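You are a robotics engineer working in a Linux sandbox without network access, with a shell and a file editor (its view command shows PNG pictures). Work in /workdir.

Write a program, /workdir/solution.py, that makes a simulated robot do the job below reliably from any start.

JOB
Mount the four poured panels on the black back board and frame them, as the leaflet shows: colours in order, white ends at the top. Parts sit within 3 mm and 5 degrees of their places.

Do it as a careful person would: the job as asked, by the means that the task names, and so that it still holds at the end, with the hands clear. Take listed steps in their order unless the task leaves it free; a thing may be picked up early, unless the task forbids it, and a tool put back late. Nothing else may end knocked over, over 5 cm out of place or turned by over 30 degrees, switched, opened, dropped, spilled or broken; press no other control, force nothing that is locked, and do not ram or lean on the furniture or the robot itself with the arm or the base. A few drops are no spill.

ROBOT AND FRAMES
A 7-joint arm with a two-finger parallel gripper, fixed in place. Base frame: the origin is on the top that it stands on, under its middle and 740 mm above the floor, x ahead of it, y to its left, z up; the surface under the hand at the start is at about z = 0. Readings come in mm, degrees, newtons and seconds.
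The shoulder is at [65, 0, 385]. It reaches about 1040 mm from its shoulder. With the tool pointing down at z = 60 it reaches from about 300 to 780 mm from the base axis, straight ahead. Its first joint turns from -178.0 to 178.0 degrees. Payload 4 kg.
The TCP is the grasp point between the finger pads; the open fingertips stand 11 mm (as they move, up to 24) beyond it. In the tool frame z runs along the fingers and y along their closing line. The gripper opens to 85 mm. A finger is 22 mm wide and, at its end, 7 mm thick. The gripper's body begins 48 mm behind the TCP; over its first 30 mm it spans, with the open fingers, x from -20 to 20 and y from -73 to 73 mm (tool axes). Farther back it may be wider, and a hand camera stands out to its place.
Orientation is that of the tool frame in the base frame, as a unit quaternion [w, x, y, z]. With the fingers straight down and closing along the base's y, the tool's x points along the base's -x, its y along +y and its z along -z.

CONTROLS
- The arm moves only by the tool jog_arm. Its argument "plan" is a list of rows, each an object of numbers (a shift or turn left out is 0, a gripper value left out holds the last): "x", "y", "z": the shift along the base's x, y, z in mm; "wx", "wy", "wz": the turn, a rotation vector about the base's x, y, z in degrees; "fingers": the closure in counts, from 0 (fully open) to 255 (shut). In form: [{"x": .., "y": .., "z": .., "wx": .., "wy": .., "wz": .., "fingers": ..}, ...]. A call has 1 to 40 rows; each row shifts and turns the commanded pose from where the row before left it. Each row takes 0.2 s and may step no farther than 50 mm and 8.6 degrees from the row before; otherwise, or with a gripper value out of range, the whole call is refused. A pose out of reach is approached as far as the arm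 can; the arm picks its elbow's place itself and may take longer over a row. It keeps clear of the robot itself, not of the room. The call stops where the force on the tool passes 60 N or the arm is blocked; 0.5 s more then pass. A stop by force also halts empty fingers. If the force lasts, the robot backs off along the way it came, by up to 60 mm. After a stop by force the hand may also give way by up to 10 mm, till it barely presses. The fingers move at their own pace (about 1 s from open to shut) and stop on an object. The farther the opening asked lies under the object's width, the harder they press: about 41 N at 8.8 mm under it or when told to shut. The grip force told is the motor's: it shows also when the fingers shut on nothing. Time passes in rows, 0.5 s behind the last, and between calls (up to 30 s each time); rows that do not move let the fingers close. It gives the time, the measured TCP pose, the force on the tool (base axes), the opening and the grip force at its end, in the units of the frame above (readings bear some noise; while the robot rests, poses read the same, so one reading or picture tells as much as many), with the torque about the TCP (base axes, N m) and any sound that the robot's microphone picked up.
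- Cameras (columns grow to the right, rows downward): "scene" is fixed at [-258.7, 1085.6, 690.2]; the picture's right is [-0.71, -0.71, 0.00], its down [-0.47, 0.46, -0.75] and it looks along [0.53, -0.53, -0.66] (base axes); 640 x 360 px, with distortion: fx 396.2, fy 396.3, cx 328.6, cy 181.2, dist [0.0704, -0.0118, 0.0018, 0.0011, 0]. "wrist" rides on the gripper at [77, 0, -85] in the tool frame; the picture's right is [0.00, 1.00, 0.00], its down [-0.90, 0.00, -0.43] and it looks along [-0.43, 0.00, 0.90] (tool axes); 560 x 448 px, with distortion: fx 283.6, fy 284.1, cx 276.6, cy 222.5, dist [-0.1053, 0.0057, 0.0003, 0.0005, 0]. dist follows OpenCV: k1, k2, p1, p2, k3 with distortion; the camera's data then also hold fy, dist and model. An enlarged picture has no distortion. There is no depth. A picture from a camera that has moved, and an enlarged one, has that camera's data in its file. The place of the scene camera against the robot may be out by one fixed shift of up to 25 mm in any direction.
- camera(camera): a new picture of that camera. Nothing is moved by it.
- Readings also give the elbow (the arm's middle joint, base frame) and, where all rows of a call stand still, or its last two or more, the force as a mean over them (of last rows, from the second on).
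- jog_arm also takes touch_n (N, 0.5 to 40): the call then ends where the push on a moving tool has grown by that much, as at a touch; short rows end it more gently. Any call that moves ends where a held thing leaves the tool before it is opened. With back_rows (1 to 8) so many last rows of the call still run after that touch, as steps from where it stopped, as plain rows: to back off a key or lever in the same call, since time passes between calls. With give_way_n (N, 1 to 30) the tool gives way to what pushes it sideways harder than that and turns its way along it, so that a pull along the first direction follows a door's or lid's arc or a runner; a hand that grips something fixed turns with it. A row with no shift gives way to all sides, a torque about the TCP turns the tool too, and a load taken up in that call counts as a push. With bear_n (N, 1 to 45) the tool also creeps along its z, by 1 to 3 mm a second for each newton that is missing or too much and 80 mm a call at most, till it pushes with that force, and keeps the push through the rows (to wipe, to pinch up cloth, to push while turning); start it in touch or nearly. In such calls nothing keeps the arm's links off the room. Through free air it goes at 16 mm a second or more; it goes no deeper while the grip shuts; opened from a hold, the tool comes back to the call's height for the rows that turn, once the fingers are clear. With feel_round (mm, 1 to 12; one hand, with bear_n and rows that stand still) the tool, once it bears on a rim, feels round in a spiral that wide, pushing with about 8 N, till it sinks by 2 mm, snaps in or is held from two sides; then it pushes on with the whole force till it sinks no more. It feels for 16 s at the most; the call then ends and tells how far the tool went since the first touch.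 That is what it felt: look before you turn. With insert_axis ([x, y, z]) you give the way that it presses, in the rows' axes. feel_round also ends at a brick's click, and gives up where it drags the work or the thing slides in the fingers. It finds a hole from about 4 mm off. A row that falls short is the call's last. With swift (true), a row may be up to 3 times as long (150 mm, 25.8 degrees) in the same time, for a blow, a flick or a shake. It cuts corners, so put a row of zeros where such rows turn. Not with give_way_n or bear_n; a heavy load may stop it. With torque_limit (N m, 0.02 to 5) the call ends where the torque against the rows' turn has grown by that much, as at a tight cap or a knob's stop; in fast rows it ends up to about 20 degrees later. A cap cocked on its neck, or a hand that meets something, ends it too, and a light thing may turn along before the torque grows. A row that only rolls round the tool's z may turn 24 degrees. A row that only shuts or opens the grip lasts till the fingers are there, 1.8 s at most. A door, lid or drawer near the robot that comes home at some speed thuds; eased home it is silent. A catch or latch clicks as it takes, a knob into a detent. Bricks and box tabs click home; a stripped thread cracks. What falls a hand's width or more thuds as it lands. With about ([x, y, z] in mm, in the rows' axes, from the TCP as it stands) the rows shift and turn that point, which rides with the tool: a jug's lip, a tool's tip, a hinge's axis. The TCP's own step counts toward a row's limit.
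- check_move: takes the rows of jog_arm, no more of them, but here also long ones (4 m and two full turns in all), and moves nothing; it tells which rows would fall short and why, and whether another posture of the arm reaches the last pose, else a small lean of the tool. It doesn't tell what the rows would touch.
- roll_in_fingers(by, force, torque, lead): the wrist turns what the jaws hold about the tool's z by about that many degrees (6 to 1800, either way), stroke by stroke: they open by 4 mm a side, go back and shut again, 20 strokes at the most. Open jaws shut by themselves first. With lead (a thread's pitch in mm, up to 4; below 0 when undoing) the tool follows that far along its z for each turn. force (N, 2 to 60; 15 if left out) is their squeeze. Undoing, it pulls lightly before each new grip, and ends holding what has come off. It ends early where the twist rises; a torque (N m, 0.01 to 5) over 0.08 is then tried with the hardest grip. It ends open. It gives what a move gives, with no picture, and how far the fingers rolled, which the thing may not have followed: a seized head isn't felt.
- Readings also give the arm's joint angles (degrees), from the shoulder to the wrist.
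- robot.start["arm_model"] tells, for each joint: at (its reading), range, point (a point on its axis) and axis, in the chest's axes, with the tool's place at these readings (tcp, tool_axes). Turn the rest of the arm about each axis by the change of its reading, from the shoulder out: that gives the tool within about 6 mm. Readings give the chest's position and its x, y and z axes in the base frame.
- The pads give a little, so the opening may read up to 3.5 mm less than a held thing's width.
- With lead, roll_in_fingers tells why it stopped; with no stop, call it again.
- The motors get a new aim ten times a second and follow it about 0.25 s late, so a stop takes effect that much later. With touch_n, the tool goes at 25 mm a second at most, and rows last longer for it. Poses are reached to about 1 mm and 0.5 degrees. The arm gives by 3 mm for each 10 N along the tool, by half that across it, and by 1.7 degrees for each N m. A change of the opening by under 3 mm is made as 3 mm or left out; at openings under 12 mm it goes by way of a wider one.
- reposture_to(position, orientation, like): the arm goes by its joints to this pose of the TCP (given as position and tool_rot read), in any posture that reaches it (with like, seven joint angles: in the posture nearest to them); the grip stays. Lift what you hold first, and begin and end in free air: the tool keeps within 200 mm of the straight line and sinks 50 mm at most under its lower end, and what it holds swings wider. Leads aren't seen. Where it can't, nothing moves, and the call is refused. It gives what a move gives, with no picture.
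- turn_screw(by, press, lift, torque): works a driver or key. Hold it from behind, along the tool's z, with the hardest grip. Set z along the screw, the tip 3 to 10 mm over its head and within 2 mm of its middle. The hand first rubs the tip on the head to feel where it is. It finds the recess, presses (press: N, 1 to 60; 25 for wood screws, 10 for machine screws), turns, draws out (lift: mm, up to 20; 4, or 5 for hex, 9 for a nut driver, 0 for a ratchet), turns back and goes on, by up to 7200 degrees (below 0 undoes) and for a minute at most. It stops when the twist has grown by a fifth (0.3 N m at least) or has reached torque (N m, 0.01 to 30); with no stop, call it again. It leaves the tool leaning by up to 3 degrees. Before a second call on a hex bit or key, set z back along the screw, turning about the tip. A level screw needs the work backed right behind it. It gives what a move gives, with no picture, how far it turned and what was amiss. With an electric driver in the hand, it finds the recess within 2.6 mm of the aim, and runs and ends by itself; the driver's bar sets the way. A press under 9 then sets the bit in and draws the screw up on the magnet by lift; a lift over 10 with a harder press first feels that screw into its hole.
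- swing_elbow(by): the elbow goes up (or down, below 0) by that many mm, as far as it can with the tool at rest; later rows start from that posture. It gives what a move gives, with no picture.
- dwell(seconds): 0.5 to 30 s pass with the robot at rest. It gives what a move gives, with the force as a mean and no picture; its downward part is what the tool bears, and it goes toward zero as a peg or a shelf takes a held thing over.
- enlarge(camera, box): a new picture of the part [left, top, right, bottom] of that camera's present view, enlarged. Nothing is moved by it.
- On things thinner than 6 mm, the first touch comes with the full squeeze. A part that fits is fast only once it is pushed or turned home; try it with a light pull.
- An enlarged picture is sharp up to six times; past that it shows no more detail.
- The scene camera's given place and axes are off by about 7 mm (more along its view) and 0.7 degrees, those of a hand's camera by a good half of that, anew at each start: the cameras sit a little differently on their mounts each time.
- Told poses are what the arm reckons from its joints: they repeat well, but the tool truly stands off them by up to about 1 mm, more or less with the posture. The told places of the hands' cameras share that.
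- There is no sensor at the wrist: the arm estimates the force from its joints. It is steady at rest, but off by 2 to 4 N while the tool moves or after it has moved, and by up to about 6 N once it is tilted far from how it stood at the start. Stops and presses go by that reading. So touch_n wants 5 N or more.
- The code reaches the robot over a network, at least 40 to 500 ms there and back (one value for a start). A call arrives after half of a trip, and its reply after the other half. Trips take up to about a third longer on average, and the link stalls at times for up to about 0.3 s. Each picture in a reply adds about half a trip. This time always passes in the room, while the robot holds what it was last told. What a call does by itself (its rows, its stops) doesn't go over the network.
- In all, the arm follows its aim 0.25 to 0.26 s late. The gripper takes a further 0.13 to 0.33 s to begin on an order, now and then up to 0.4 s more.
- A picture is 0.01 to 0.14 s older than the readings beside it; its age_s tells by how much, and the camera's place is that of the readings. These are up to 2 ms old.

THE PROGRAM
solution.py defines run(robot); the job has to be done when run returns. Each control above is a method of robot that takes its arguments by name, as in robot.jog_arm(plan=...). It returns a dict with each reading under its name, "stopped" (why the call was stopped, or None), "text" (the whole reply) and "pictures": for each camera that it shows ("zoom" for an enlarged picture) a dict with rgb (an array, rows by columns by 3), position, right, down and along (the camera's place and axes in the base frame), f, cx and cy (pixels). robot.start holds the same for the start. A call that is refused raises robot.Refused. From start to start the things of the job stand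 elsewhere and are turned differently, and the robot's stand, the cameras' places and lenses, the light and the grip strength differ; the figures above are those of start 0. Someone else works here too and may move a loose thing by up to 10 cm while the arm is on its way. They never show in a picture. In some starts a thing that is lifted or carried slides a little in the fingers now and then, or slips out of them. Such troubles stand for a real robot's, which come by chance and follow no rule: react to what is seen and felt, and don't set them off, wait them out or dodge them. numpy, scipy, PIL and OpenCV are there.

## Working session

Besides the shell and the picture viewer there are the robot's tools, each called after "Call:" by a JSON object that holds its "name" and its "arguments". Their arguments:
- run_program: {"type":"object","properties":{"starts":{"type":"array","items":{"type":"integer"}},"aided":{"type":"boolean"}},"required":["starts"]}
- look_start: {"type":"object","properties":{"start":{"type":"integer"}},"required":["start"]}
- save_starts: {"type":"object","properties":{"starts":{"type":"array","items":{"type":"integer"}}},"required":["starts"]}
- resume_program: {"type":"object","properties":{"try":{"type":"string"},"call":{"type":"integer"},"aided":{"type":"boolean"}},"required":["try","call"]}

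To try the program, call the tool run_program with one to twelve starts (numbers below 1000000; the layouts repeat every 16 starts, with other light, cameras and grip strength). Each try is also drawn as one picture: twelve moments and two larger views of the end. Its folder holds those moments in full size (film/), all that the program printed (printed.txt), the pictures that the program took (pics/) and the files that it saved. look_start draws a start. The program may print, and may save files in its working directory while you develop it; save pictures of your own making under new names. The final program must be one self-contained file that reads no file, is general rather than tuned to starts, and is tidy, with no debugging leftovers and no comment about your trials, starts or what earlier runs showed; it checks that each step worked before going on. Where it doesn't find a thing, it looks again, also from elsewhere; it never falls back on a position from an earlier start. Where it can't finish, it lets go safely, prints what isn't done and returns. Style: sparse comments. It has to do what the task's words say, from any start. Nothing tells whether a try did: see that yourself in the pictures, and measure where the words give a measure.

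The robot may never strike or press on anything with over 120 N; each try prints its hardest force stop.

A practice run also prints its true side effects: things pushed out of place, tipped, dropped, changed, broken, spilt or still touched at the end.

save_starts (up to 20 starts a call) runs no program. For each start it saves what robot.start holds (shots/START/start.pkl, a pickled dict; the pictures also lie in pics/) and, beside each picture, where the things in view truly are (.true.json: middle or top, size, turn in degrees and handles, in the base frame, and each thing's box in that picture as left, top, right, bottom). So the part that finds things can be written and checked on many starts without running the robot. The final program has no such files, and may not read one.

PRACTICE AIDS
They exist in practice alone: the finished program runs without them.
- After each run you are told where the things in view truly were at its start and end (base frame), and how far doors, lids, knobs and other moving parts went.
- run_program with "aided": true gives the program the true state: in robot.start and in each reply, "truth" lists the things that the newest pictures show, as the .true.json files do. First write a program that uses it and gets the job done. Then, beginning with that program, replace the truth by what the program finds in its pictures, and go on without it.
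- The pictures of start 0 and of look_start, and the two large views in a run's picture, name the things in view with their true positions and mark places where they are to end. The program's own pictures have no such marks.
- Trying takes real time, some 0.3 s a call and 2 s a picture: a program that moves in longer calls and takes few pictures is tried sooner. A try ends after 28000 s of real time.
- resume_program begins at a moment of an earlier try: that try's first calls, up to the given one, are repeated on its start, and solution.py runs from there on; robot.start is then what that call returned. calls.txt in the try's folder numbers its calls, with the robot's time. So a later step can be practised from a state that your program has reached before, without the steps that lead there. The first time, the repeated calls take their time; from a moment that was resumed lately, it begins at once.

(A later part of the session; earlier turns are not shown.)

```bash
cd /workdir; cat v.py
```

```text
"""Mount four poured panels on a pegged back board and frame them with four mitred rails.

Lengths are in mm and angles in degrees. Poses are 4 x 4 matrices in the base frame.
"""
import itertools
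from collections import namedtuple
from contextlib import suppress
from functools import lru_cache

import cv2
import numpy as np
from scipy.optimize import least_squares
from scipy.spatial import ConvexHull
from scipy.spatial.transform import Rotation


# ---------------------------------------------------------------- geometry

def pose(x=0., y=0., z=0., yaw=0., pitch=0., roll=0.):
    T = np.eye(4)
    T[:3, :3] = Rotation.from_euler('ZYX', [yaw, pitch, roll], degrees=True).as_matrix()
    T[:3, 3] = x, y, z
    return T


def twist(v):
    T = np.eye(4)
    T[:3, :3] = Rotation.from_rotvec(v[3:], degrees=True).as_matrix()
    T[:3, 3] = v[:3]
    return T


def untwist(T):
    return np.r_[T[:3, 3], Rotation.from_matrix(T[:3, :3]).as_rotvec(degrees=True)]


def inv(T):
    return np.linalg.inv(T)


def apply(T, points):
    return np.asarray(points, float) @ T[:3, :3].T + T[:3, 3]


def shifted(T, d):
    return pose(*d) @ T


def heading(T):
    return np.degrees(np.arctan2(T[1, 0], T[0, 0]))


def slope(T):
    return np.degrees(np.arccos(np.clip(T[2, 2], -1, 1)))


def level(T):
    return pose(*T[:2, 3], 0, heading(T))


def wrap(angle):
    return (angle + 180) % 360 - 180


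def norm(v):
    return np.linalg.norm(v, axis=-1)


def ramp(x, low, high):
    return np.clip((x - low) / (high - low), 0, 1)


def first(pair):
    return pair[0]


def grid(*axes):
    return np.array(list(itertools.product(*axes)), float)


class Solid:
    """A convex body, with its edges cut into short segments."""

    def __init__(self, corners, step=11.):
        self.corners = np.asarray(corners, float)
        planes = ConvexHull(self.corners).equations
        self.planes = planes[np.unique(planes.round(5) + 0., axis=0, return_index=True)[1]]
        on = abs(self.corners @ self.planes[:, :3].T + self.planes[:, 3]) < 1e-3
        mid, half, faces = [], [], []
        for i, j in itertools.combinations(range(len(on)), 2):
            shared = np.nonzero(on[i] & on[j])[0]
            if len(shared) == 2:
                a, d = self.corners[i], self.corners[j] - self.corners[i]
                count = max(2, round(norm(d) / step))
                margin = min(1.5 / norm(d), .2)
                cuts = np.linspace(margin, 1 - margin, count + 1)
                for t0, t1 in zip(cuts, cuts[1:]):
                    mid.append(a + d * (t0 + t1) / 2)
                    half.append(d * (t1 - t0) / 2)
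                    faces.append(shared)
        self.mid, self.half, self.faces = np.array(mid), np.array(half), np.array(faces)
        self.skin = np.vstack([self.corners, self.mid])

    def distance(self, T, points):
        """Lower bound of the points' distance from the body; below zero inside it."""
        return (apply(inv(T), points) @ self.planes[:, :3].T + self.planes[:, 3]).max(-1)

    def hides(self, T, eye, points, margin=1.):
        back = inv(T)
        eye = apply(back, eye)
        gap = eye @ self.planes[:, :3].T + self.planes[:, 3] - margin
        rate = (apply(back, points) - eye) @ self.planes[:, :3].T
        t = -gap / np.where(abs(rate) < 1e-9, 1e-9, rate)
        enter = np.where(rate < 0, t, 0).max(-1)
        return enter < np.where(rate < 0, 1, t).min(-1).clip(max=1)

    def edges(self, T, eye, outline_only=False):
        """Middles, half lengths and weights of the edge segments that face the eye."""
        ray = apply(inv(T), eye) - self.mid
        facing = np.einsum('nfk,nk->nf', self.planes[self.faces, :3], ray / norm(ray)[:, None])
        outline = (facing.max(1) > 0) & (facing.min(1) <= 0)
        crease = (facing.min(1) > 0) & (not outline_only)
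        keep = outline | crease
        weight = np.where(abs(facing).min(1) < .07, .3, 1.) * np.where(facing.max(1) < .12, .3, 1.)
        return self.mid[keep], self.half[keep], weight[keep]


def block(x, y, z):
    return Solid(grid([-x / 2, x / 2], [-y / 2, y / 2], [-z / 2, z / 2]))


def mitred(length):
    """A rail; its long, outer face is at +y."""
    return Solid([[sx * (length / 2 - cut), y, z] for sx in (-1, 1)
                  for cut, y in ((0, 7.9), (15.8, -7.9)) for z in (-11, 11)])


# ---------------------------------------------------------------- the kit, as the leaflet shows it

BOARD_THICK, PEG_TOP, PEG_RADIUS, TRAY_TOP = 11., 20., 3., 9.
BOARD = Solid(grid([-135, 135], [-95, 95], [0, BOARD_THICK]))
TRAY = Solid(grid([-160, 160], [-120, 120], [0, TRAY_TOP]), step=25.)
PEG = Solid(grid([-PEG_RADIUS, PEG_RADIUS], [-PEG_RADIUS, PEG_RADIUS], [BOARD_THICK, PEG_TOP]))
PEGS = np.vstack([grid([-x, x], [-y, y], [0]) for x, y in ((28, 40), (84, 40), (90, 87), (127, 50))])
PANEL = block(129.5, 41.5, 16)  # its white end is at +x
COLOURS = ('teal', 'purple', 'pink', 'gold')
SOLIDS = {**dict.fromkeys(COLOURS, PANEL), 'long': mitred(267.8), 'short': mitred(187.8)}
HOLE_X = {**dict.fromkeys(COLOURS, 40.), 'long': 90., 'short': 50.}
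# The leaflet leans back from its front edge and faces +x.
LEAFLET = Solid([[x, y, z] for x, z in ((0, 0), (-135, 265), (-193, 0)) for y in (-210, 210)], step=30.)


def size(kind):
    return np.ptp(SOLIDS[kind].corners, axis=0)


# ---------------------------------------------------------------- the hand

def finger_reach(width):
    """How far the fingertips stand beyond the TCP at this opening."""
    return np.sqrt(57 ** 2 - (width / 2 - 5.5) ** 2) - 32.4


@lru_cache(maxsize=None)
def hand_solids(width):
    tip, w = finger_reach(width), width / 2
    sections = ([(11, w, tip), (11, w + 7.5, tip), (11, w, tip - 17), (11, w + 7.5, tip - 17)],
                [(11, w, tip - 17), (11, w + 13, tip - 17), (11, w, tip - 38), (14, w + 22, tip - 38)],
                [(19, w + 1, tip - 41), (14, w + 32, tip - 47), (19, 7, -78), (14, 68, -68), (14, 68, -90)])
    solids = [Solid([[sx * x, side * y, z] for x, y, z in section for sx in (-1, 1)], step=6.)
              for section in sections for side in (-1, 1)]
    return solids + [Solid(grid([-20, 20], [-25, 25], [-50, -70])), Solid(grid([-36, 36], [-42, 42], [-70, -150]))]


def hand_skin(width):
    return np.vstack([solid.skin for solid in hand_solids(width)])


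# ---------------------------------------------------------------- pictures

class View:
    """A picture and its camera. `mount` corrects the told camera pose, `grey` the colour cast."""

    def __init__(self, picture, mount=np.eye(4), grey=(0., 0.), blockers=()):
        axes = np.array([picture['right'], picture['down'], picture['along']], float).T
        self.told = np.eye(4)
        self.told[:3, :3] = Rotation.from_matrix(axes).as_matrix()
        self.told[:3, 3] = picture['position']
        self.set_mount(mount)
        self.focal = np.array([picture['f'], picture.get('fy', picture['f'])], float)
        self.centre = np.array([picture['cx'], picture['cy']], float)
        self.dist = np.asarray(picture.get('dist', np.zeros(5)), float)
        self.rgb = cv2.GaussianBlur(np.asarray(picture['rgb'], np.float32), (0, 0), .6)
        self.extent = np.array(self.rgb.shape[1::-1])
        self.grey, self.blockers = grey, list(blockers)

    def set_mount(self, mount):
        self.pose = self.told @ mount
        self.eye = self.pose[:3, 3]

    def project(self, points):
        c = (points - self.eye) @ self.pose[:3, :3]
        depth = np.maximum(c[..., 2], 1.)
        x, y = c[..., 0] / depth, c[..., 1] / depth
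        k1, k2, p1, p2, k3 = self.dist
        r2 = np.minimum(x * x + y * y, 2.5)
        gain = 1 + r2 * (k1 + r2 * (k2 + r2 * k3))
        return np.stack([x * gain + 2 * p1 * x * y + p2 * (r2 + 2 * x * x),
                         y * gain + 2 * p2 * x * y + p1 * (r2 + 2 * y * y)], -1) * self.focal + self.centre

    def sees(self, points, bodies=(), border=3):
        u = self.project(points)
        seen = ((u > border) & (u < self.extent - 1 - border)).all(-1)
        for solid, T in [*self.blockers, *bodies]:
            if seen.any():
                seen[seen] = ~solid.hides(T, self.eye, points[seen])
        return seen

    def pixels(self, u):
        flat = u.reshape(len(u), -1, 2).astype(np.float32)
        rgb = cv2.remap(self.rgb, flat, None, cv2.INTER_LINEAR, borderMode=cv2.BORDER_REPLICATE)
        return rgb.reshape(*u.shape[:-1], 3)

    def tones(self, points):
        """Log brightness, log red over green and log green over blue at these points."""
        r, g, b = np.moveaxis(np.log(self.pixels(self.project(points)) + 8), -1, 0)
        return g, r - g - self.grey[0], g - b - self.grey[1]

    def box(self, points, margin=8):
        u = self.project(points)
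        low = np.clip(u.min(0) - margin, 0, self.extent - 40)
        high = np.clip(u.max(0) + margin, low + 40, self.extent)
        return [int(v) for v in (*low, *high)]


def likeness(kind, a, b):
    """How much the two colour ratios look like this material, from 0 to 1."""
    if kind == 'teal':
        return ramp(-a, .08, .2) * ramp(-a - abs(b), 0, .05)
    if kind == 'purple':
        return ramp(-b, .06, .18) * ramp(-.9 * b - a, 0, .04) * ramp(a, -.1, -.04)
    if kind == 'pink':
        return ramp(a, .06, .18) * ramp(a + .9 * b, 0, .04) * ramp(-b - .15 * a, -.04, .01)
    if kind == 'gold':
        return ramp(b - np.maximum(2 * a, .32), 0, .15) * ramp(a, 0, .06)
    if kind == 'white':
        return ramp(np.hypot(a, .6 * (b - .04)), .11, .06)
    if kind == 'tray':
        return ramp(a, .05, .09) * ramp(a, .24, .19) * ramp(b, .11, .17) * ramp(b, .5, .4)
    return ramp(a, .17, .24) * ramp(b - .6 * a, 0, .06) * ramp(2.3 * a - b, 0, .1)


# ---------------------------------------------------------------- rough search on a level plane

def scan(view, centre, radius, z, layers, score, angles, cell=2.5, count=3):
    """Best (score, pose) of a pattern of boxes, slid and turned over the plane at height z."""
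    n = int(radius / cell)
    steps = np.arange(-n, n + 1) * cell
    xs, ys = np.meshgrid(steps, steps)
    points = np.dstack([xs + centre[0], ys + centre[1], np.full_like(xs, z)])
    few = points[::3, ::3]
    seen = cv2.resize(view.sees(few).astype(np.float32), xs.shape) > .5
    maps = np.dstack([m * seen for m in layers(*view.tones(points))] + [seen]).astype(np.float32)
    pad = int(190 / cell)
    found = []
    for angle in angles:
        turn = cv2.getRotationMatrix2D((n, n), float(angle), 1.)
        turn[:, 2] += pad
        sums = cv2.integral(cv2.warpAffine(maps, turn, (2 * (n + pad) + 1,) * 2), sdepth=cv2.CV_32F)

        def mean(layer, x0, x1, y0, y1):
            i0, i1, j0, j1 = (pad + int(np.floor(v / cell + 1)) for v in (x0, x1, y0, y1))
            part = lambda j, i: sums[j:j + 2 * n + 1, i:i + 2 * n + 1, layer]
            return (part(j1, i1) - part(j0, i1) - part(j1, i0) + part(j0, i0)) / ((i1 - i0) * (j1 - j0))

        values = score(mean).astype(np.float32)
        for _ in range(count):
            _, best, _, at = cv2.minMaxLoc(values)
            found.append((best, pose(*centre[:2], z, angle) @ pose(steps[at[0]], steps[at[1]])))
            cv2.circle(values, at, int(25 / cell), -9., -1)
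    found.sort(key=first, reverse=True)
    distinct = []
    for value, T in found:
        if len(distinct) < count and all(norm(T[:2, 3] - U[:2, 3]) > 28 for _, U in distinct):
            distinct.append((value, T))
    return distinct


def rim(mean, layer, x, y, depth):
    return [mean(layer, x, x + depth, -y, y), mean(layer, -x - depth, -x, -y, y),
            mean(layer, -x, x, y, y + depth), mean(layer, -x, x, -y - depth, -y)]


def spot_board(view, centre, radius, cell=4.):
    def score(mean):
        inside = np.max([mean(0, x, x + 120, y, y + 80) for x in (-120, 0) for y in (-80, 0)], 0)
        around = np.sort([(light + 1e-3) / (seen + 1e-3) for light, seen in
                          zip(rim(mean, 0, 142, 102, 14), rim(mean, -1, 142, 102, 14))], 0)
        whole = mean(-1, -125, 125, -85, 85) > .97
        return whole * (around[:3].mean(0) - inside - 2 * mean(1, -120, 120, -80, 80))

    layers = lambda light, a, b: [light - 3, ramp(np.hypot(a, b), .2, .4)]
    found = scan(view, centre, radius, BOARD_THICK, layers, score, range(0, 180, 4), cell, count=6)
    return [shifted(T, (0, 0, -BOARD_THICK)) for value, T in found if value > .2]


def spot_trays(view, centre, radius, cell=5.):
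    def score(mean):
        return mean(0, -155, 155, -115, 115) - np.mean(rim(mean, 0, 165, 125, 20), 0)

    layers = lambda light, a, b: [np.maximum(likeness('tray', a, b), likeness('long', a, b))]
    found = scan(view, centre, radius, TRAY_TOP, layers, score, range(0, 180, 3), cell, count=12)
    trays = []
    for value, T in found:
        if value > .45 and all(norm(T[:2, 3] - U[:2, 3]) > 220 for U in trays):
            trays.append(shifted(T, (0, 0, -TRAY_TOP)))
    return trays[:2]


def spot_leaflet(view, board, known=None):
    """Where a white sheet of the leaflet's size stands out near the board; the known pose unless it has moved."""
    def sheet(across, up):
        return np.array([[-135 * u / 297, a, 265 * u / 297] for a in across for u in up])

    wide, high = np.linspace(-190, 190, 9), np.linspace(20, 277, 7)
    inner = np.vstack([sheet(wide, [5, 292]), sheet([-205, 205], high)])
    outer = np.vstack([sheet(wide, [-7, 304]), sheet([-217, 217], high)])
    drawing = sheet(np.linspace(85, 175, 8), np.linspace(35, 65, 3))

    def best(candidates):
        turn = np.exp(1j * np.radians(candidates[:, 2:]))

        def tones(points):
            flat = candidates[:, :1] + 1j * candidates[:, 1:2] + turn * (points[:, 0] + 1j * points[:, 1])
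            return view.tones(np.dstack([flat.real, flat.imag, 0 * flat.real + points[:, 2]]))

        light, a, b = tones(inner)
        value = np.clip(light - tones(outer)[0], -.2, .25).mean(1) - .3 * ramp(np.hypot(a, b), .15, .3).mean(1)
        value += .1 * ramp(np.hypot(*tones(drawing)[1:]), .15, .4).mean(1)
        return value.max(), candidates[value.argmax()]

    steps = np.arange(-500, 501, 10)
    places = grid(steps, steps)
    found = []
    for yaw in range(0, 360, 4):
        behind, aside = (places @ pose(yaw=yaw + 180)[:2, :2]).T
        near = places[(behind > 60) & (behind < 420) & (abs(aside) < 320)] + board[:2, 3]
        facing = (view.eye[:2] - near.mean(0)) @ pose(yaw=yaw)[:2, 0] > 0
        if facing and (known is None or abs(wrap(yaw - heading(known))) < 45):
            found.append(best(np.c_[near, np.full(len(near), yaw)]))
    fine = grid(range(-12, 13, 3), range(-12, 13, 3), range(-4, 5))
    value, (x, y, yaw) = max((best(at + fine) for _, at in sorted(found, key=first)[-6:]), key=first)
    needed = .13 if known is None else max(.13, best(np.r_[known[:2, 3], heading(known)] + fine)[0] + .04)
    log('leaflet %.2f needed %.2f' % (value, needed), x, y, yaw)  #DEV
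    return pose(x, y, 0, yaw) if value > needed else known


def spot_parts(view, kind, centre, radius, z=19., cell=2.5, count=3):
    """Level guesses at parts of this kind, as (score, pose)."""
    half = size(kind)[0] / 2

    def panel(mean):
        paint = mean(0, -65, 20, -20, 20)
        beside = mean(0, -65, 20, 27, 37) + mean(0, -65, 20, -37, -27) + mean(0, -80, -70, -20, 20)
        return (paint - .4 * beside) * (.7 + .3 * mean(1, 35, 62, -17, 17))

    def rail(mean):
        thirds = np.linspace(14 - half, half - 14, 4)
        inside = np.array([mean(0, x0, x1, -7, 7) for x0, x1 in zip(thirds, thirds[1:])])
        beside = mean(0, -half, half, 13, 22) + mean(0, -half, half, -22, -13)
        beyond = mean(0, half + 2, half + 24, -6, 6) + mean(0, -half - 24, -half - 2, -6, 6)
        return .7 * inside.mean(0) + .3 * inside.min(0) - .3 * beside - .35 * beyond

    layers = lambda light, a, b: [likeness(kind, a, b), likeness('white', a, b)]
    if kind in COLOURS:
        found = scan(view, centre, radius, z, layers, panel, range(0, 360, 6), cell, count)
    else:
        found = scan(view, centre, radius, z, layers, rail, np.arange(0, 180, 2.5), cell, count)
    return [f for f in found if f[0] > (.1 if kind in COLOURS else .3)]


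# ---------------------------------------------------------------- fitting models to edges

OPPONENT = np.array([[1 / 3, 1 / 3, 1 / 3], [1.6, -1.6, 0], [0, 1., -1.]], np.float32)
FINE = (2., 1., .5, .3, .2)  # how far an edge may lie off the model, round by round


def edge_peaks(view, mid, half, reach, peaks=4):
    """The strongest edges across each segment: their offsets in mm and their strengths."""
    along = view.project(mid[:, None] + half[:, None] * np.linspace(-1, 1, 9)[:, None])
    at = along[:, 4]
    tangent = along[:, -1] - along[:, 0]
    normal = tangent[:, ::-1] * [1, -1] / (norm(tangent)[:, None] + 1e-9)
    gradient = np.einsum('nkj,nj->nk', view.project(mid[:, None] + .1 * np.eye(3)) - at[:, None], normal) / .1
    scale = norm(gradient) + 1e-9
    n = int(np.clip(reach * np.median(scale), 2, 40)) + 3
    across = np.arange(-n, n + 1)[:, None] * normal[:, None, None]
    profile = view.pixels(along[:, :, None] + across).mean(1) @ OPPONENT.T
    change = norm(profile[:, 2:] - profile[:, :-2])
    level = profile[..., 0].mean(1, keepdims=True) + 25
    before, here, after = change[:, :-2], change[:, 1:-1], change[:, 2:]
    strength = np.where((here > before) & (here >= after), here / level, 0)
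    offset = np.arange(2 - n, n - 1) + .5 * (after - before) / np.maximum(2 * here - before - after, 1e-6)
    best = np.argsort(-strength, axis=1)[:, :peaks]
    strength = np.take_along_axis(strength, best, 1)
    offset = np.where(strength > 0, np.take_along_axis(offset, best, 1), 0)
    return dict(offset=offset / scale[:, None], strength=strength ** 2 / (strength ** 2 + .07 ** 2),
                direction=gradient / scale[:, None], scale=scale, at=at, normal=normal)


def measure(model, T, views, reach):
    """Edge evidence of all views for a model, which lists its segments for a view and a pose."""
    rows = []
    for index, view in enumerate(views):
        mid, half, weight = model(view, T)
        if len(mid):
            row = edge_peaks(view, apply(T, mid), half @ T[:3, :3].T, reach)
            rows.append(dict(row, mid=mid, half=half, weight=weight, view=np.full(len(mid), index)))
    return {key: np.concatenate([row[key] for row in rows]) for key in rows[0]} if rows else None


def match(evidence, moved, spread):
    """For each segment the likeliest edge's offset, and the trust in it."""
    sigma = np.maximum(spread, .7 / evidence['scale'])[:, None]
    odds = evidence['strength'] * np.exp(-.5 * ((evidence['offset'] - moved[:, None]) / sigma) ** 2)
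    total = odds.sum(1)
    sharp = odds ** 2 + 1e-30
    return (sharp * evidence['offset']).sum(1) / sharp.sum(1), total / (total + .25)


def fit(model, T, views, leeway, spreads=(3., 1.5, .7, .3), prior=None):
    """Move a model onto the edges in the views. `leeway` bounds each of its six freedoms."""
    prior = T if prior is None else prior
    stiffness = np.diag(1 / np.square(leeway, dtype=float))
    evidence = None
    for spread in spreads:
        evidence = measure(model, T, views, 2.5 * spread + .5)
        if evidence is None:
            break
        d = evidence['direction'] @ T[:3, :3]
        J = np.hstack([d, np.radians(np.cross(evidence['mid'], d))])
        noise = np.maximum(.5 * spread + .1, .5 / evidence['scale'])
        pull, step = untwist(inv(T) @ prior), np.zeros(6)
        for _ in range(5):
            target, trust = match(evidence, J @ step, spread)
            JW = J.T * (trust * evidence['weight'] / noise ** 2)
            step = np.linalg.solve(JW @ J + stiffness, JW @ target + stiffness @ pull)
        T = T @ twist(step)
        evidence['target'], evidence['trust'] = match(evidence, J @ step, spread)
        miss = abs(evidence['offset'] - (J @ step)[:, None]) / np.maximum(.5, 1.2 / evidence['scale'])[:, None]
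        evidence['hit'] = (evidence['strength'] * ramp(miss, 1.5, .5)).max(1)
    return T, evidence


def share(evidence, chosen=True):
    """The share of the chosen segments that lie on an edge."""
    if evidence is None:
        return 0.
    weight = evidence['weight'] * chosen
    return float(weight @ evidence['hit'] / (weight.sum() + .5))


def best_fit(fits):
    return max(fits, key=lambda result: share(result[1]))


def solid_model(solid, others=(), outline_only=False):
    def model(view, T):
        mid, half, weight = solid.edges(T, view.eye, outline_only)
        seen = view.sees(apply(T, mid), others)
        return mid[seen], half[seen], weight[seen]
    return model


def board_model(mounted=(), pegs=PEGS):
    """The board's outline, the pegs' rims and the parts on it, given as (kind, pose on the board)."""
    turn = np.radians(np.arange(0, 360, 45))
    ring = np.c_[np.cos(turn), np.sin(turn), 0 * turn]
    rims = (pegs[:, None] + ring * PEG_RADIUS + [0, 0, PEG_TOP - 1]).reshape(-1, 3)
    tangents = np.tile(ring[:, [1, 0, 2]] * [-.5, .5, 0], (len(pegs), 1))

    def model(view, T):
        bodies = [(SOLIDS[kind], T @ place) for kind, place in mounted]
        mid, half, weight = BOARD.edges(T, view.eye, outline_only=True)
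        groups = [(mid, half, weight, bodies), (rims, tangents, np.full(len(rims), .6), bodies)]
        for i, (kind, place) in enumerate(mounted):
            mid, half, weight = SOLIDS[kind].edges(T @ place, view.eye, outline_only=True)
            groups.append((apply(place, mid), half @ place[:3, :3].T, .2 * weight, bodies[:i] + bodies[i + 1:]))
        seen = np.concatenate([view.sees(apply(T, group[0]), group[3]) for group in groups])
        return [np.concatenate([group[k] for group in groups])[seen] for k in range(3)]
    return model


def on_pegs(evidence):
    return norm(evidence['half']) < 1


def calibrate(views, fits):
    """The camera's true mount and the board's pose that explain all views of the board."""
    mount, T = np.eye(4), level(fits[-1][0])
    for _ in range(2):
        def residuals(v):
            rows = [v[:6] / [6, 6, 6, 1, 1, 1]]
            for view, (_, e) in zip(views, fits):
                view.set_mount(twist(v[:6]))
                u = view.project(apply(T @ pose(v[6], v[7], 0, v[8]), e['mid']))
                error = ((u - e['at']) * e['normal']).sum(1) / e['scale'] - e['target']
                rows.append(error * np.sqrt(e['trust'] * e['weight']) / .3)
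            return np.concatenate(rows)

        solution = least_squares(residuals, np.r_[untwist(mount), 0, 0, 0], loss='soft_l1')
        v = solution.x
        error = .3 * np.median(abs(residuals(v)))
        mount, T = twist(v[:6]), T @ pose(v[6], v[7], 0, v[8])
        fits = [fit(board_model(), T, [view], [1, 1, 1, .3, .3, .3], (.7, .3)) for view in views]
    return mount, T, error


# ---------------------------------------------------------------- parts in pictures

def surface_points(kind, T, view):
    """Points on the faces that the view sees; of a panel's poured face only the painted stretch."""
    length, width, height = size(kind)
    xs = np.linspace(-.38 * length, .38 * length, 15)
    eye = apply(inv(T), view.eye)
    faces = []
    for axis, extent, other in ((2, height, width), (1, width, height)):
        side = np.sign(eye[axis])
        if abs(eye[axis]) - extent / 2 > .25 * norm(eye):
            painted = xs[xs < 12] if kind in COLOURS and axis == 2 and side > 0 else xs
            across = np.linspace(-.3 * other, .3 * other, 5)
            flat = [side * extent / 2]
            faces.append(grid(painted, across, flat) if axis == 2 else grid(painted, flat, across))
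    points = apply(T, np.vstack(faces)) if faces else np.zeros((0, 3))
    return points[view.sees(points)]


def colour_share(kind, T, views, points=None):
    values = []
    for view in views:
        at = surface_points(kind, T, view) if points is None else apply(T, points)
        at = at[view.sees(at)]
        if len(at):
            values.append(likeness(kind, *view.tones(at)[1:]))
    return float(np.concatenate(values).mean()) if values else 0.


def end_to_end(evidence):
    """From 0 to 1: how well the sides and the ends of a part lie on edges."""
    if evidence is None:
        return 0.
    crosswise = abs(evidence['half'][:, 0]) < .9 * norm(evidence['half'])
    return .6 * share(evidence, ~crosswise) + .4 * share(evidence, crosswise)


def grade(kind, T, views, evidence):
    """From 0 to 1: how well a fitted part agrees with the pictures in its edges, ends and colour."""
    if evidence is None:
        return 0.
    crosswise = abs(evidence['half'][:, 0]) < .9 * norm(evidence['half'])
    ends = [share(evidence, crosswise & (side * evidence['mid'][:, 0] > 0)) for side in (-1, 1)]
    value = .5 * share(evidence, ~crosswise) + .15 * max(ends) + .35 * min(ends)
    value *= ramp(colour_share(kind, T, views), *((-.05, .2) if kind in COLOURS else (0, .5)))
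    if kind in COLOURS and abs(T[2, 2]) > .5:
        up = np.sign(T[2, 2])
        painted = colour_share(kind, T, views, grid([48, 52, 56, 60], [-12, -6, 0, 6, 12], [8 * up]))
        value *= 1 - .7 * (painted if up > 0 else 1 - painted)
    return float(value)


def quarter_turns(T):
    """By how many quarter turns a part is rolled about its length."""
    return round(np.degrees(np.arctan2(T[2, 1], T[2, 2])) / 90) % 4


def section(kind, T):
    """Width and height of a part as it lies."""
    return size(kind)[1:][::-1 if quarter_turns(T) % 2 else 1]


def lies_flat(T):
    return slope(T @ pose(roll=-90 * quarter_turns(T))) < 1


def rolled(leeway, turns):
    """A leeway for an upright part, in the axes of one that is rolled by so many quarter turns."""
    return np.take(leeway, [0, 2, 1, 3, 5, 4] if turns % 2 else range(6))


def leeway_of(T, flat):
    return rolled((15, 15, .7, .1, .1, 10), quarter_turns(T)) if flat else (15, 15, 10, 8, 8, 10)


def fit_part(kind, guesses, views, others, flat, enough=.8):
    """The best (grade, pose) reached from these guesses."""
    model = solid_model(SOLIDS[kind], others)
    results = []
    for guess in guesses:
        T, evidence = fit(model, guess, views, leeway_of(guess, flat))
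        results.append((grade(kind, T, views, evidence), T))
        if results[-1][0] > enough:
            break
    for _, guess in sorted(results, key=first, reverse=True)[:3]:
        T, evidence = fit(model, guess, views, leeway_of(guess, flat), (1.5, .7, .3))
        results.append((grade(kind, T, views, evidence), T))
    return max(results, key=first)


def at_height(T, eye, z):
    """The same guess, moved along the line of sight to another height."""
    ray = T[:3, 3] - eye
    return shifted(T, ray * (z - T[2, 3]) / ray[2])


def flat_guesses(kind, T, eye, floor, rolls):
    guesses = []
    for roll, x in grid(rolls, [0, 6, -6] + [-22] * (kind in COLOURS and any(rolls))):
        for flip in (0,) if kind in COLOURS or abs(roll) == 90 else (0, 180):
            rest = floor + section(kind, pose(roll=roll))[1] / 2
            guesses.append(at_height(pose(*T[:3, 3], heading(T)), eye, rest) @ pose(x, yaw=flip, roll=roll))
    return guesses


def tilted_guesses(kind, T, eye):
    guesses = []
    for floor, pitch in ((5, 0), (20, 0), (30, 0), (6, 3), (6, -3), (14, 7), (14, -7), (22, 12), (22, -12)):
        for roll in (0, 16, -16) if kind in COLOURS else (0, 25, -25, 90, -90):
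            base = at_height(pose(*T[:3, 3], heading(T)), eye, floor + section(kind, pose(roll=roll))[1] / 2)
            for flip in (0,) if kind in COLOURS or abs(roll) == 90 else (0, 180):
                guesses.append(base @ pose(pitch=pitch) @ pose(yaw=flip, roll=roll))
    return guesses


def identify(kind, guess, views, others=(), thorough=True):
    """Grade and pose of the part near a guess. Flat and upright goes first unless the pictures say otherwise."""
    def lying(near, rolls):
        on_tray, on_table = (fit_part(kind, flat_guesses(kind, near, eye, floor, rolls), views, others, True)
                             for floor in (TRAY_TOP, 0))
        return on_table if on_table[0] > on_tray[0] + (.03 if thorough else .1) else on_tray

    eye = views[-1].eye
    value, T = lying(guess, [0])
    if value > (.8 if thorough else .6):
        return value, T
    free, U = fit_part(kind, [guess, T] + tilted_guesses(kind, guess, eye) * thorough, views, others, False)
    rivals = [(value, T), (free - .1, U), lying(U, [0])]
    for near in (guess, U) * thorough:
        tumbled, V = lying(near, [90, -90, 180] if kind in COLOURS else [90, -90])
        rivals.append((tumbled - .05, V))
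    return max(rivals, key=first)


def holes(kind, T):
    return apply(T, grid([-HOLE_X[kind], HOLE_X[kind]], [0], [-size(kind)[2] / 2]))


def hole_darkness(kind, T, view):
    """How much darker than the wood beside them both holes look; None if the view does not show them."""
    centres = holes(kind, T)
    rays = view.eye - centres
    if (rays @ -T[:3, 2] / norm(rays)).min() < .3 or not view.sees(centres).all():
        return None
    inside, beside = ((view.tones(centres[:, None] + grid(xs, [-1, 0, 1], [0]) @ T[:3, :3].T)[0]).mean(1)
                      for xs in ([-1.5, 0, 1.5], [-10, -7, 7, 10]))
    return (beside - inside).min()


def holes_down(kind, T, views):
    """Of the two poses that a rail's shape leaves open, the one that agrees with where its holes are seen."""
    def support(U):
        seen = [darkness for darkness in (hole_darkness(kind, U, view) for view in views) if darkness is not None]
        log('holes', seen)  #DEV
        return max(seen) - .15 if seen else 0

    return max(T, T @ pose(pitch=180), key=support)
```

```bash
cd /workdir; sed -n 295,505p r.py; cat dev.py; cat sm.sh; cat h.py
```

```text
        """Work out the wrist camera's true mount from views of the board; tell whether they agree."""
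        side = np.sign(self.arm.joints[6]) or 1
        self.optics['wrist'] = np.eye(4), (0., 0.)
        views, fits, error = [], [], 0.
        for distance, roll, aside in ((380, 100, 0), (360, 0, 120), (360, 0, -120), (290, -90, 0), (250, 0, 0)):
            view = self.look_at(self.board[:3, 3], distance, roll * side, aside)
            seen = locate_board(view, self.board[:2, 3], 280, 3., rise=10)
            if seen is None and not views:
                return False
            guesses = [self.board] * bool(views) + ([] if seen is None else [self.same_way_up(seen)])
            view = self.view(box=view.box(np.vstack([apply(T, BOARD.corners) for T in guesses]), 12))
            T, evidence = best_fit(
                fit(board_model(), shifted(guess, (0, 0, z)), [view], [10, 10, 10, 2, 2, 3], (5, 3, 2, 1, .5, .3))
                for guess in guesses for z in (0, -8, 8))
            log('cal view', share(evidence), untwist(inv(self.board) @ T))  #DEV
            if evidence is not None and share(evidence, on_pegs(evidence)) > .5:
                views.append(view)
                fits.append((T, evidence))
                mount, self.board, error = calibrate(views, fits)
                self.optics['wrist'] = mount, board_grey(view, self.board)
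                log('cal error', error, untwist(mount))  #DEV
        return len(views) > 3 and error < .25

    def same_way_up(self, T):
        return T if T[:2, 0] @ self.board[:2, 0] > 0 else T @ pose(yaw=180)

    def fit_board(self, view, guesses=()):
        """The board as this view shows it, near its known pose or one of the guesses."""
        model, leeway = board_model(self.mounted), [4, 4, .5, .1, .1, 2]
        T, evidence = fit(model, self.board, [view], leeway, (2., 1., .5, .3))
        if share(evidence) < .75:
            T, evidence = best_fit([(T, evidence)] + [fit(model, guess, [view], leeway, (6., 4., 2., 1., .5, .3))
                                                      for guess in (self.board, *guesses)])
        log('fit_board', untwist(inv(self.board) @ T), 'share %.2f' % share(evidence))  #DEV
        self.board_lost = share(evidence) < .6
        if self.board_lost:
            raise Trouble('the back board is not where it was')
        self.board = level(T)
        return T

    def find_board_again(self):
        centre = self.board[:3, 3]
        for distance, roll in ((380, 0), (430, 60), (430, -60)):
            view = self.look_at(centre, distance, roll)
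            seen = locate_board(view, centre, 320, 3.)
            guesses = [] if seen is None else [self.same_way_up(seen)]
            for kind, place in self.mounted[:len(COLOURS)]:
                for _, guess in spot_parts(view, kind, centre, 300, count=1):
                    guesses.append(level(identify(kind, guess, [view], thorough=False)[1] @ inv(place)))
            with suppress(Trouble):
                return self.fit_board(view, guesses)
        raise Trouble('the back board was not found again')

    # ------------------------------------------------------------ finding loose parts

    def missing(self, kind):
        return sum(slot.kind == kind for slot in SLOTS) - sum(part.kind == kind for part in self.mounted)

    def take_stock(self, view, centre, wanted=None):
        """Bring the list of loose parts up to date with what a view shows around a point."""
        found = []
        for kind in filter(self.missing, SOLIDS):
            for _, guess in spot_parts(view, kind, centre, 250, count=2 if kind in COLOURS else 5):
                if kind == wanted or not any(overlap(Part(kind, guess), part) for part in self.on_board()):
                    value, T = identify(kind, guess, [view], thorough=kind == wanted)
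                    found.append((value, Part(kind, T)))
        log('stock', [(p.kind, round(v, 2), p.pose[:3, 3].round()) for v, p in found if v > .25])  #DEV
        fresh = []
        for value, part in sorted(found, key=first, reverse=True):
            if value > .4 and not any(overlap(part, other) for other in fresh + self.on_board()):
                fresh.append(part)
        out_of_sight = [part for part in self.loose if not any(overlap(part, other) for other in fresh)
                        and (norm(part.pose[:2, 3] - centre[:2]) > 150 or not view.sees(corners(*part)).all())]
        self.loose = []
        for part in fresh + out_of_sight:
            if sum(other.kind == part.kind for other in self.loose) < self.missing(part.kind):
                self.loose.append(part)

    def survey(self, point, wanted=None):
        point = np.r_[point[:2], 15.]
        view = self.look_at(point, 380)
        self.take_stock(view, point, wanted)
        for i, tray in enumerate(self.trays):
            if norm(tray[:2, 3] - point[:2]) < 100:
                model = solid_model(TRAY, self.bodies(), outline_only=True)
                T, evidence = best_fit(fit(model, guess, [view], (20, 20, .5, .1, .1, 10), (8, 5, 3, 2, 1))
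                                       for guess in [tray] + spot_trays(view, point, 300)[:1])
                log('tray', untwist(inv(tray) @ T), share(evidence))  #DEV
                if share(evidence) > .5:
                    self.trays[i] = level(T)

    def hiding_places(self):
        yield from [] if self.last_seen is None else [self.last_seen]
        yield from sorted((T[:3, 3] for T in self.trays), key=lambda point: norm(point - self.arm.tool[:3, 3]))
        yield self.board[:3, 3]
        for angle in range(0, 360, 45):
            point = self.board[:3, 3] + 300 * pose(yaw=angle)[:3, 0]
            if 300 < norm((point - self.arm.shoulder)[:2]) < 860:
                yield point

    def nearest(self, kind, point):
        parts = [part for part in self.loose if part.kind == kind]
        return min(parts, key=lambda part: norm(part.pose[:2, 3] - point[:2]), default=None)

    def forget(self, part):
        self.loose = [other for other in self.loose if other is not part]

    def examine(self, part):
        """The part as a close view shows it, with that view; None if it is not there."""
        kind, centre = part.kind, part.pose[:3, 3]
        view = self.look_at(centre, 340 if kind == 'long' else 280)
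        self.take_stock(view, centre)
        seen = self.nearest(kind, centre)
        if seen is not None and norm(seen.pose[:3, 3] - centre) < 120:
            part = seen
            self.forget(seen)
        view = self.view(box=view.box(corners(*part), 14))
        value, T = identify(kind, part.pose, [view], self.bodies())
        log('find', kind, 'grade %.2f' % value, T[:3, 3], 'yaw %.1f slope %.1f' % (heading(T), slope(T)))  #DEV
        if value < .52 or any(overlap(Part(kind, T), other) for other in self.on_board()):
            return None
        if kind == 'long' and any(identify('short', T @ pose(x), [view], thorough=False)[0] > value + .1
                                  for x in (-40, 40)):
            return None
        if kind not in COLOURS:
            views = [view]
            roll = (heading(T) - self.arm.bearing(T[:3, 3]) + 90) % 180 - 90
            for aside in (-150, 150) if quarter_turns(T) % 2 else ():
                views.append(self.view(box=self.look_at(T[:3, 3], 260, roll, aside).box(corners(kind, T))))
            T = holes_down(kind, T, views)
        return Part(kind, T), view

    def find(self, kind):
        """A loose part of this kind and a close view of it."""
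        for place in itertools.chain([None], self.hiding_places()):
            if place is not None:
                self.survey(place, kind)
            for _ in range(2):
                part = self.nearest(kind, self.arm.shoulder)
                if part is not None:
                    self.last_seen = part.pose[:3, 3]
                    self.forget(part)
                    found = self.examine(part)
                    if found:
                        return found
        raise Trouble('the part was not found')

    # ------------------------------------------------------------ picking up

    def grasps(self, part, purpose):
        """Holds on a part, as (cost, hold, opening), that suit this purpose."""
        kind, T = part
        half, (width, height) = size(kind)[0] / 2, section(kind, T)
        pitches, rolls, skews = [0, -5, 5, -10, 10, -15, 15], [0], [0]
        if purpose == 'mount':  # a rail's end has to stay in view
            offsets, gaps = {'long': [35, 47, 59], 'short': [0, 12, 24]}.get(kind, [0, -12, 12, -24, 24]), [3, 5.5]
        elif purpose == 'turn over':
            offsets, gaps = [45], [height / 2]
        else:
            offsets, gaps = np.array([0, -1, 1, -2, 2, -3, 3]) * (half - 20) / 3, [2.5, 8]
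            pitches = range(-10, 51, 10)
            rolls = [0, -4, 4, -8, 8] if kind in COLOURS else [0, -5, 5, -10, 10, -15, 15, -22, 22]
            skews = [0, -10, 10, -20, 20, -30, 30] if kind in COLOURS else [0]
        lying = pose(roll=-90 * quarter_turns(T))
        for flip, along, pitch, roll, skew, gap in grid([0, 180], offsets, pitches, rolls, skews, gaps):
            hold = pose(yaw=flip) @ pose(along, yaw=skew, roll=180 + roll) @ pose(pitch=pitch)
            opening = min(85, width + 15 + .9 * abs(skew) + .3 * abs(roll))
            lowest = 11 * abs(hold[2, 0]) + (opening / 2 + 7.5) * abs(hold[2, 1])
            hold = lying @ pose(z=gap - height / 2 + lowest) @ hold @ pose(z=-finger_reach(width))
            cost = abs(pitch) * (.5 if purpose == 'bring nearer' else 1) + 2 * abs(roll) + 1.5 * abs(skew)
            self.why = flip, along, pitch, roll, skew, gap  #DEV
            yield cost + .35 * abs(along - offsets[0]) + 3 * (gap - gaps[0]), hold, opening

    def plan_grasp(self, part, slot):
        """A grasp from which the part can be mounted or righted, else one good enough to bring it nearer."""
        kind, T = part
        for purpose, least_slack in (('turn over' if quarter_turns(T) else 'mount', 0), ('bring nearer', -10)):
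            options = []
            for cost, hold, opening in self.grasps(part, purpose):
                tool = T @ hold
                slack = self.arm.slack(tool)
                if slack < least_slack:
                    continue
                wound = abs(self.arm.roll(tool))
                if purpose == 'mount':
                    placed = self.board @ slot.pose @ hold
                    wound = max(wound, abs(self.arm.roll(placed)))
                    mitre_edge_on = kind not in COLOURS and abs(abs(apply(hold, CAMERA)[0]) - size(kind)[0] / 2) < 13
                    cost += 3 * max(0, 5 - self.margin(placed)) + 15 * mitre_edge_on
                cost += 2 * max(0, 3 - slack) + .05 * wound + max(0, wound - 135)
                cost += 30 * sum(norm(difference(tool, failed)) < 10 for failed in self.failed_grasps)
                options.append((cost, hold, opening))
                whys[id(hold)] = self.why  #DEV
            for cost, hold, widest in sorted(options, key=first):
                for opening in (widest, widest - 7):
                    tool = T @ hold
                    if self.margin(tool) > -12 and self.clearance(apply(tool, hand_skin(round(opening)))) > 1.5:
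                        log('grasp', purpose, whys[id(hold)], 'opening', opening, 'cost %.0f slack %.0f roll %.0f margin %.0f' % (cost, self.arm.slack(tool), self.arm.roll(tool), self.margin(tool)))  #DEV
                        return Grasp(hold, opening, purpose)
        raise Trouble('no grasp reaches the part')

    def pick(self, part, view, grasp):
        """Take up a part that was found in this view."""
        kind, T = part
        closing = (T @ grasp.hold)[:3, 1]
        up = np.array([0, 0, 1.]) - closing[2] * closing
        self.travel(shifted(T @ grasp.hold, 85 * up))
        self.arm.open_to(grasp.opening)
        views = [self.view()] + [view] * (not lies_flat(T))
        T, evidence = fit(solid_model(SOLIDS[kind], self.bodies()), T, views, leeway_of(T, lies_flat(T)), FINE)
        log('hover', untwist(inv(part.pose) @ T), 'share %.2f' % (evidence is not None and share(evidence, evidence['view'] == 0)))  #DEV


# ---- dev only
import pickle, traceback, time as _time
np.set_printoptions(precision=2, suppress=True, linewidth=200)
_LOG = None
def log(*a):
    def f(x):
        if isinstance(x, (float, np.floating)): return '%.2f' % x
        if isinstance(x, (list, tuple)): return '(' + ', '.join(f(y) for y in x) + ')'
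        return str(x)
    print(*[f(x) for x in a], file=_LOG, flush=True)
class _Rec:
    def __init__(s, robot):
        s._r = robot; s.start = robot.start; s.Refused = robot.Refused; s.calls = [('start', {}, s._strip(robot.start))]; s.t = _time.process_time()
    def _strip(s, r):
        r = dict(r); r.pop('text', None)
        if r.get('pictures'): r['pictures'] = {k: dict(p, rgb=cv2.imencode('.png', np.asarray(p['rgb']))[1]) for k, p in r['pictures'].items()}
        return r
    def __getattr__(s, name):
        def call(**k):
            r = getattr(s._r, name)(**k); s.calls.append((name, k, s._strip(r)))
            if 'position' in r and name != 'check_move':
                extra = {a: b for a, b in r.items() if a not in ('stopped', 'text', 'clock', 'position', 'tool_rot', 'force', 'ft_torque', 'width', 'grasp_force', 'joint angles', 'elbow', "joints allow a turn about the tool's z of", 'chest position', 'chest axes', 'truth', 'pictures', 'mean force')}
                log('   #%d' % (len(s.calls) - 1), name[:3], len(k.get('plan', [])), {a: b for a, b in k.items() if a != 'plan'} or '', 't', r['clock'], str(r['position']), 'F', str(r['force']), 'w', r['width'], r['grasp_force'], 'J', str([int(x) for x in r['joint angles']]), 'Ez', int(r['elbow'][2]), (r['stopped'] or '')[:90], extra or '')
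            else: log('   #%d' % (len(s.calls) - 1), name, k.get('box', k.get('camera')))
            return r
        return call
_run = run
def run(robot):
    global _LOG
    _LOG = open('log.txt', 'w'); rec = _Rec(robot)
    try: _run(rec)
    except Exception:
        log(traceback.format_exc()); print(traceback.format_exc()[-600:])
    finally:
        log('cpu', _time.process_time() - rec.t); pickle.dump(rec.calls, open('rec.pkl', 'wb'))
#!/bin/bash
# summary of runs: sm.sh 011
for d in runs/$1_*; do echo "== $d $(grep -c '^   #' $d/log.txt) calls; pushes $(grep -c '^push' $d/log.txt); sights $(grep -c '^miss' $d/log.txt); insp $(grep '^inspect' $d/log.txt | tail -8 | sed 's/.*error \([0-9.]*\).*/\1/' | tr '\n' ' ')"; awk '/^=====/{k=$2} /^TROUBLE|^grasp False|^set_down|Error|out of reach|heard|^roll_over|^push.*height ([4-9]|1[0-9])\./{print "   " k ": " substr($0,1,'${2:-130}')}' $d/log.txt | head -${3:-14}; done
import re,sys,pickle
exec(open('/workdir/solution.py').read())
_LOG=sys.stdout
class Run:
    def __init__(s,d):
        s.d='runs/'+d; s.calls=pickle.load(open(s.d+'/rec.pkl','rb')); s.log=open(s.d+'/log.txt').read()
        m=re.search(r'^board \[(.*?)\] (\S+) mount \[(.*?)\] grey \((.*?)\)',s.log,re.M)
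        if m:
            f=lambda t:np.array([float(x) for x in t.replace(',',' ').split()])
            s.board=pose(*f(m[1]),0,float(m[2])); s.mount=twist(f(m[3])); s.grey=tuple(f(m[4]))
        else: s.mount=np.eye(4); s.grey=(0,0)
    def reply(s,i):
        r=dict(s.calls[i][2])
        if r.get('pictures'): r['pictures']={k:dict(p,rgb=cv2.imdecode(p['rgb'],1)) for k,p in r['pictures'].items()}
        return r
    def job(s,i):
        class R: start=s.reply(0)
        j=Job(R); j.optics['wrist']=s.mount,s.grey; j.board=getattr(s,'board',None)
        j.arm.read([c[2] for c in s.calls[:i+1] if 'position' in c[2]][-1]); return j
    def view(s,i):
        j=s.job(i); (k,p),=s.reply(i)['pictures'].items()
        return View(p,blockers=[(so,j.arm.tool) for so in hand_solids(round(j.arm.width))]) if k=='scene' else View(p,s.mount,s.grey,[(so,j.arm.tool) for so in hand_solids(round(j.arm.width))])
def draw(view,models,s=2,crop=None,gain=1.):
    im=cv2.resize(np.clip(view.rgb*gain,0,255).astype(np.uint8),None,fx=s,fy=s,interpolation=cv2.INTER_CUBIC)
    for (model,T),c in zip(models,[(0,255,0),(255,0,0),(0,255,255),(255,0,255)]*5):
        if isinstance(model,Solid): model=solid_model(model)
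        mid,half,w=model(view,T)
        for m,h in zip(mid,half):
            a,b=((view.project(apply(T,[m-h*.3,m+h*.3]))+.5)*s-.5)*16
            cv2.line(im,tuple(a.astype(int)),tuple(b.astype(int)),c,1,cv2.LINE_AA,4)
    if crop: im=im[int(crop[1]*s):int(crop[3]*s),int(crop[0]*s):int(crop[2]*s)]
    return im
def side(ims,name='t1.png'):
    h=max(len(i) for i in ims); cv2.imwrite(name,np.hstack([np.pad(i,((0,h-len(i)),(0,4),(0,0))) for i in ims])[...,::-1])
```

```bash
cd /workdir; ls runs | tail -30
```

```text
007_start4
008_start16
008_start17
008_start18
008_start19
008_start20
008_start22
008_start26
008_start27
009_start2
009_start6
009_start8
010_start2
011_start0
011_start1
011_start11
011_start3
011_start4
011_start5
011_start6
011_start8
012_start13
013_start10
013_start12
013_start13
013_start14
013_start15
013_start3
013_start7
013_start9
```

```bash
cd /workdir; ls runs/013_start10 runs/013_start10/film | head -40; grep -h 'travel room' runs/013_*/log.txt | awk '{print $3}' | sort -n | head -30 | tr '\n' ' '
```

```text
runs/013_start10:
calls.txt
film
film.png
log.txt
pics
printed.txt
rec.pkl
solution.py

runs/013_start10/film:
00_0s.png
01_20s.png
02_47s.png
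03_89s.png
04_118s.png
05_147s.png
06_176s.png
07_216s.png
08_266s.png
09_359s.png
10_434s.png
11_530s.png
-59 -56 -56 -55 -49 -45 -38 -33 -33 -30 -30 -29 -24 -22 -19 -18 -18 -13 -12 -11 -11 -7 -7 -0 0 1 1 1 2 3 
```

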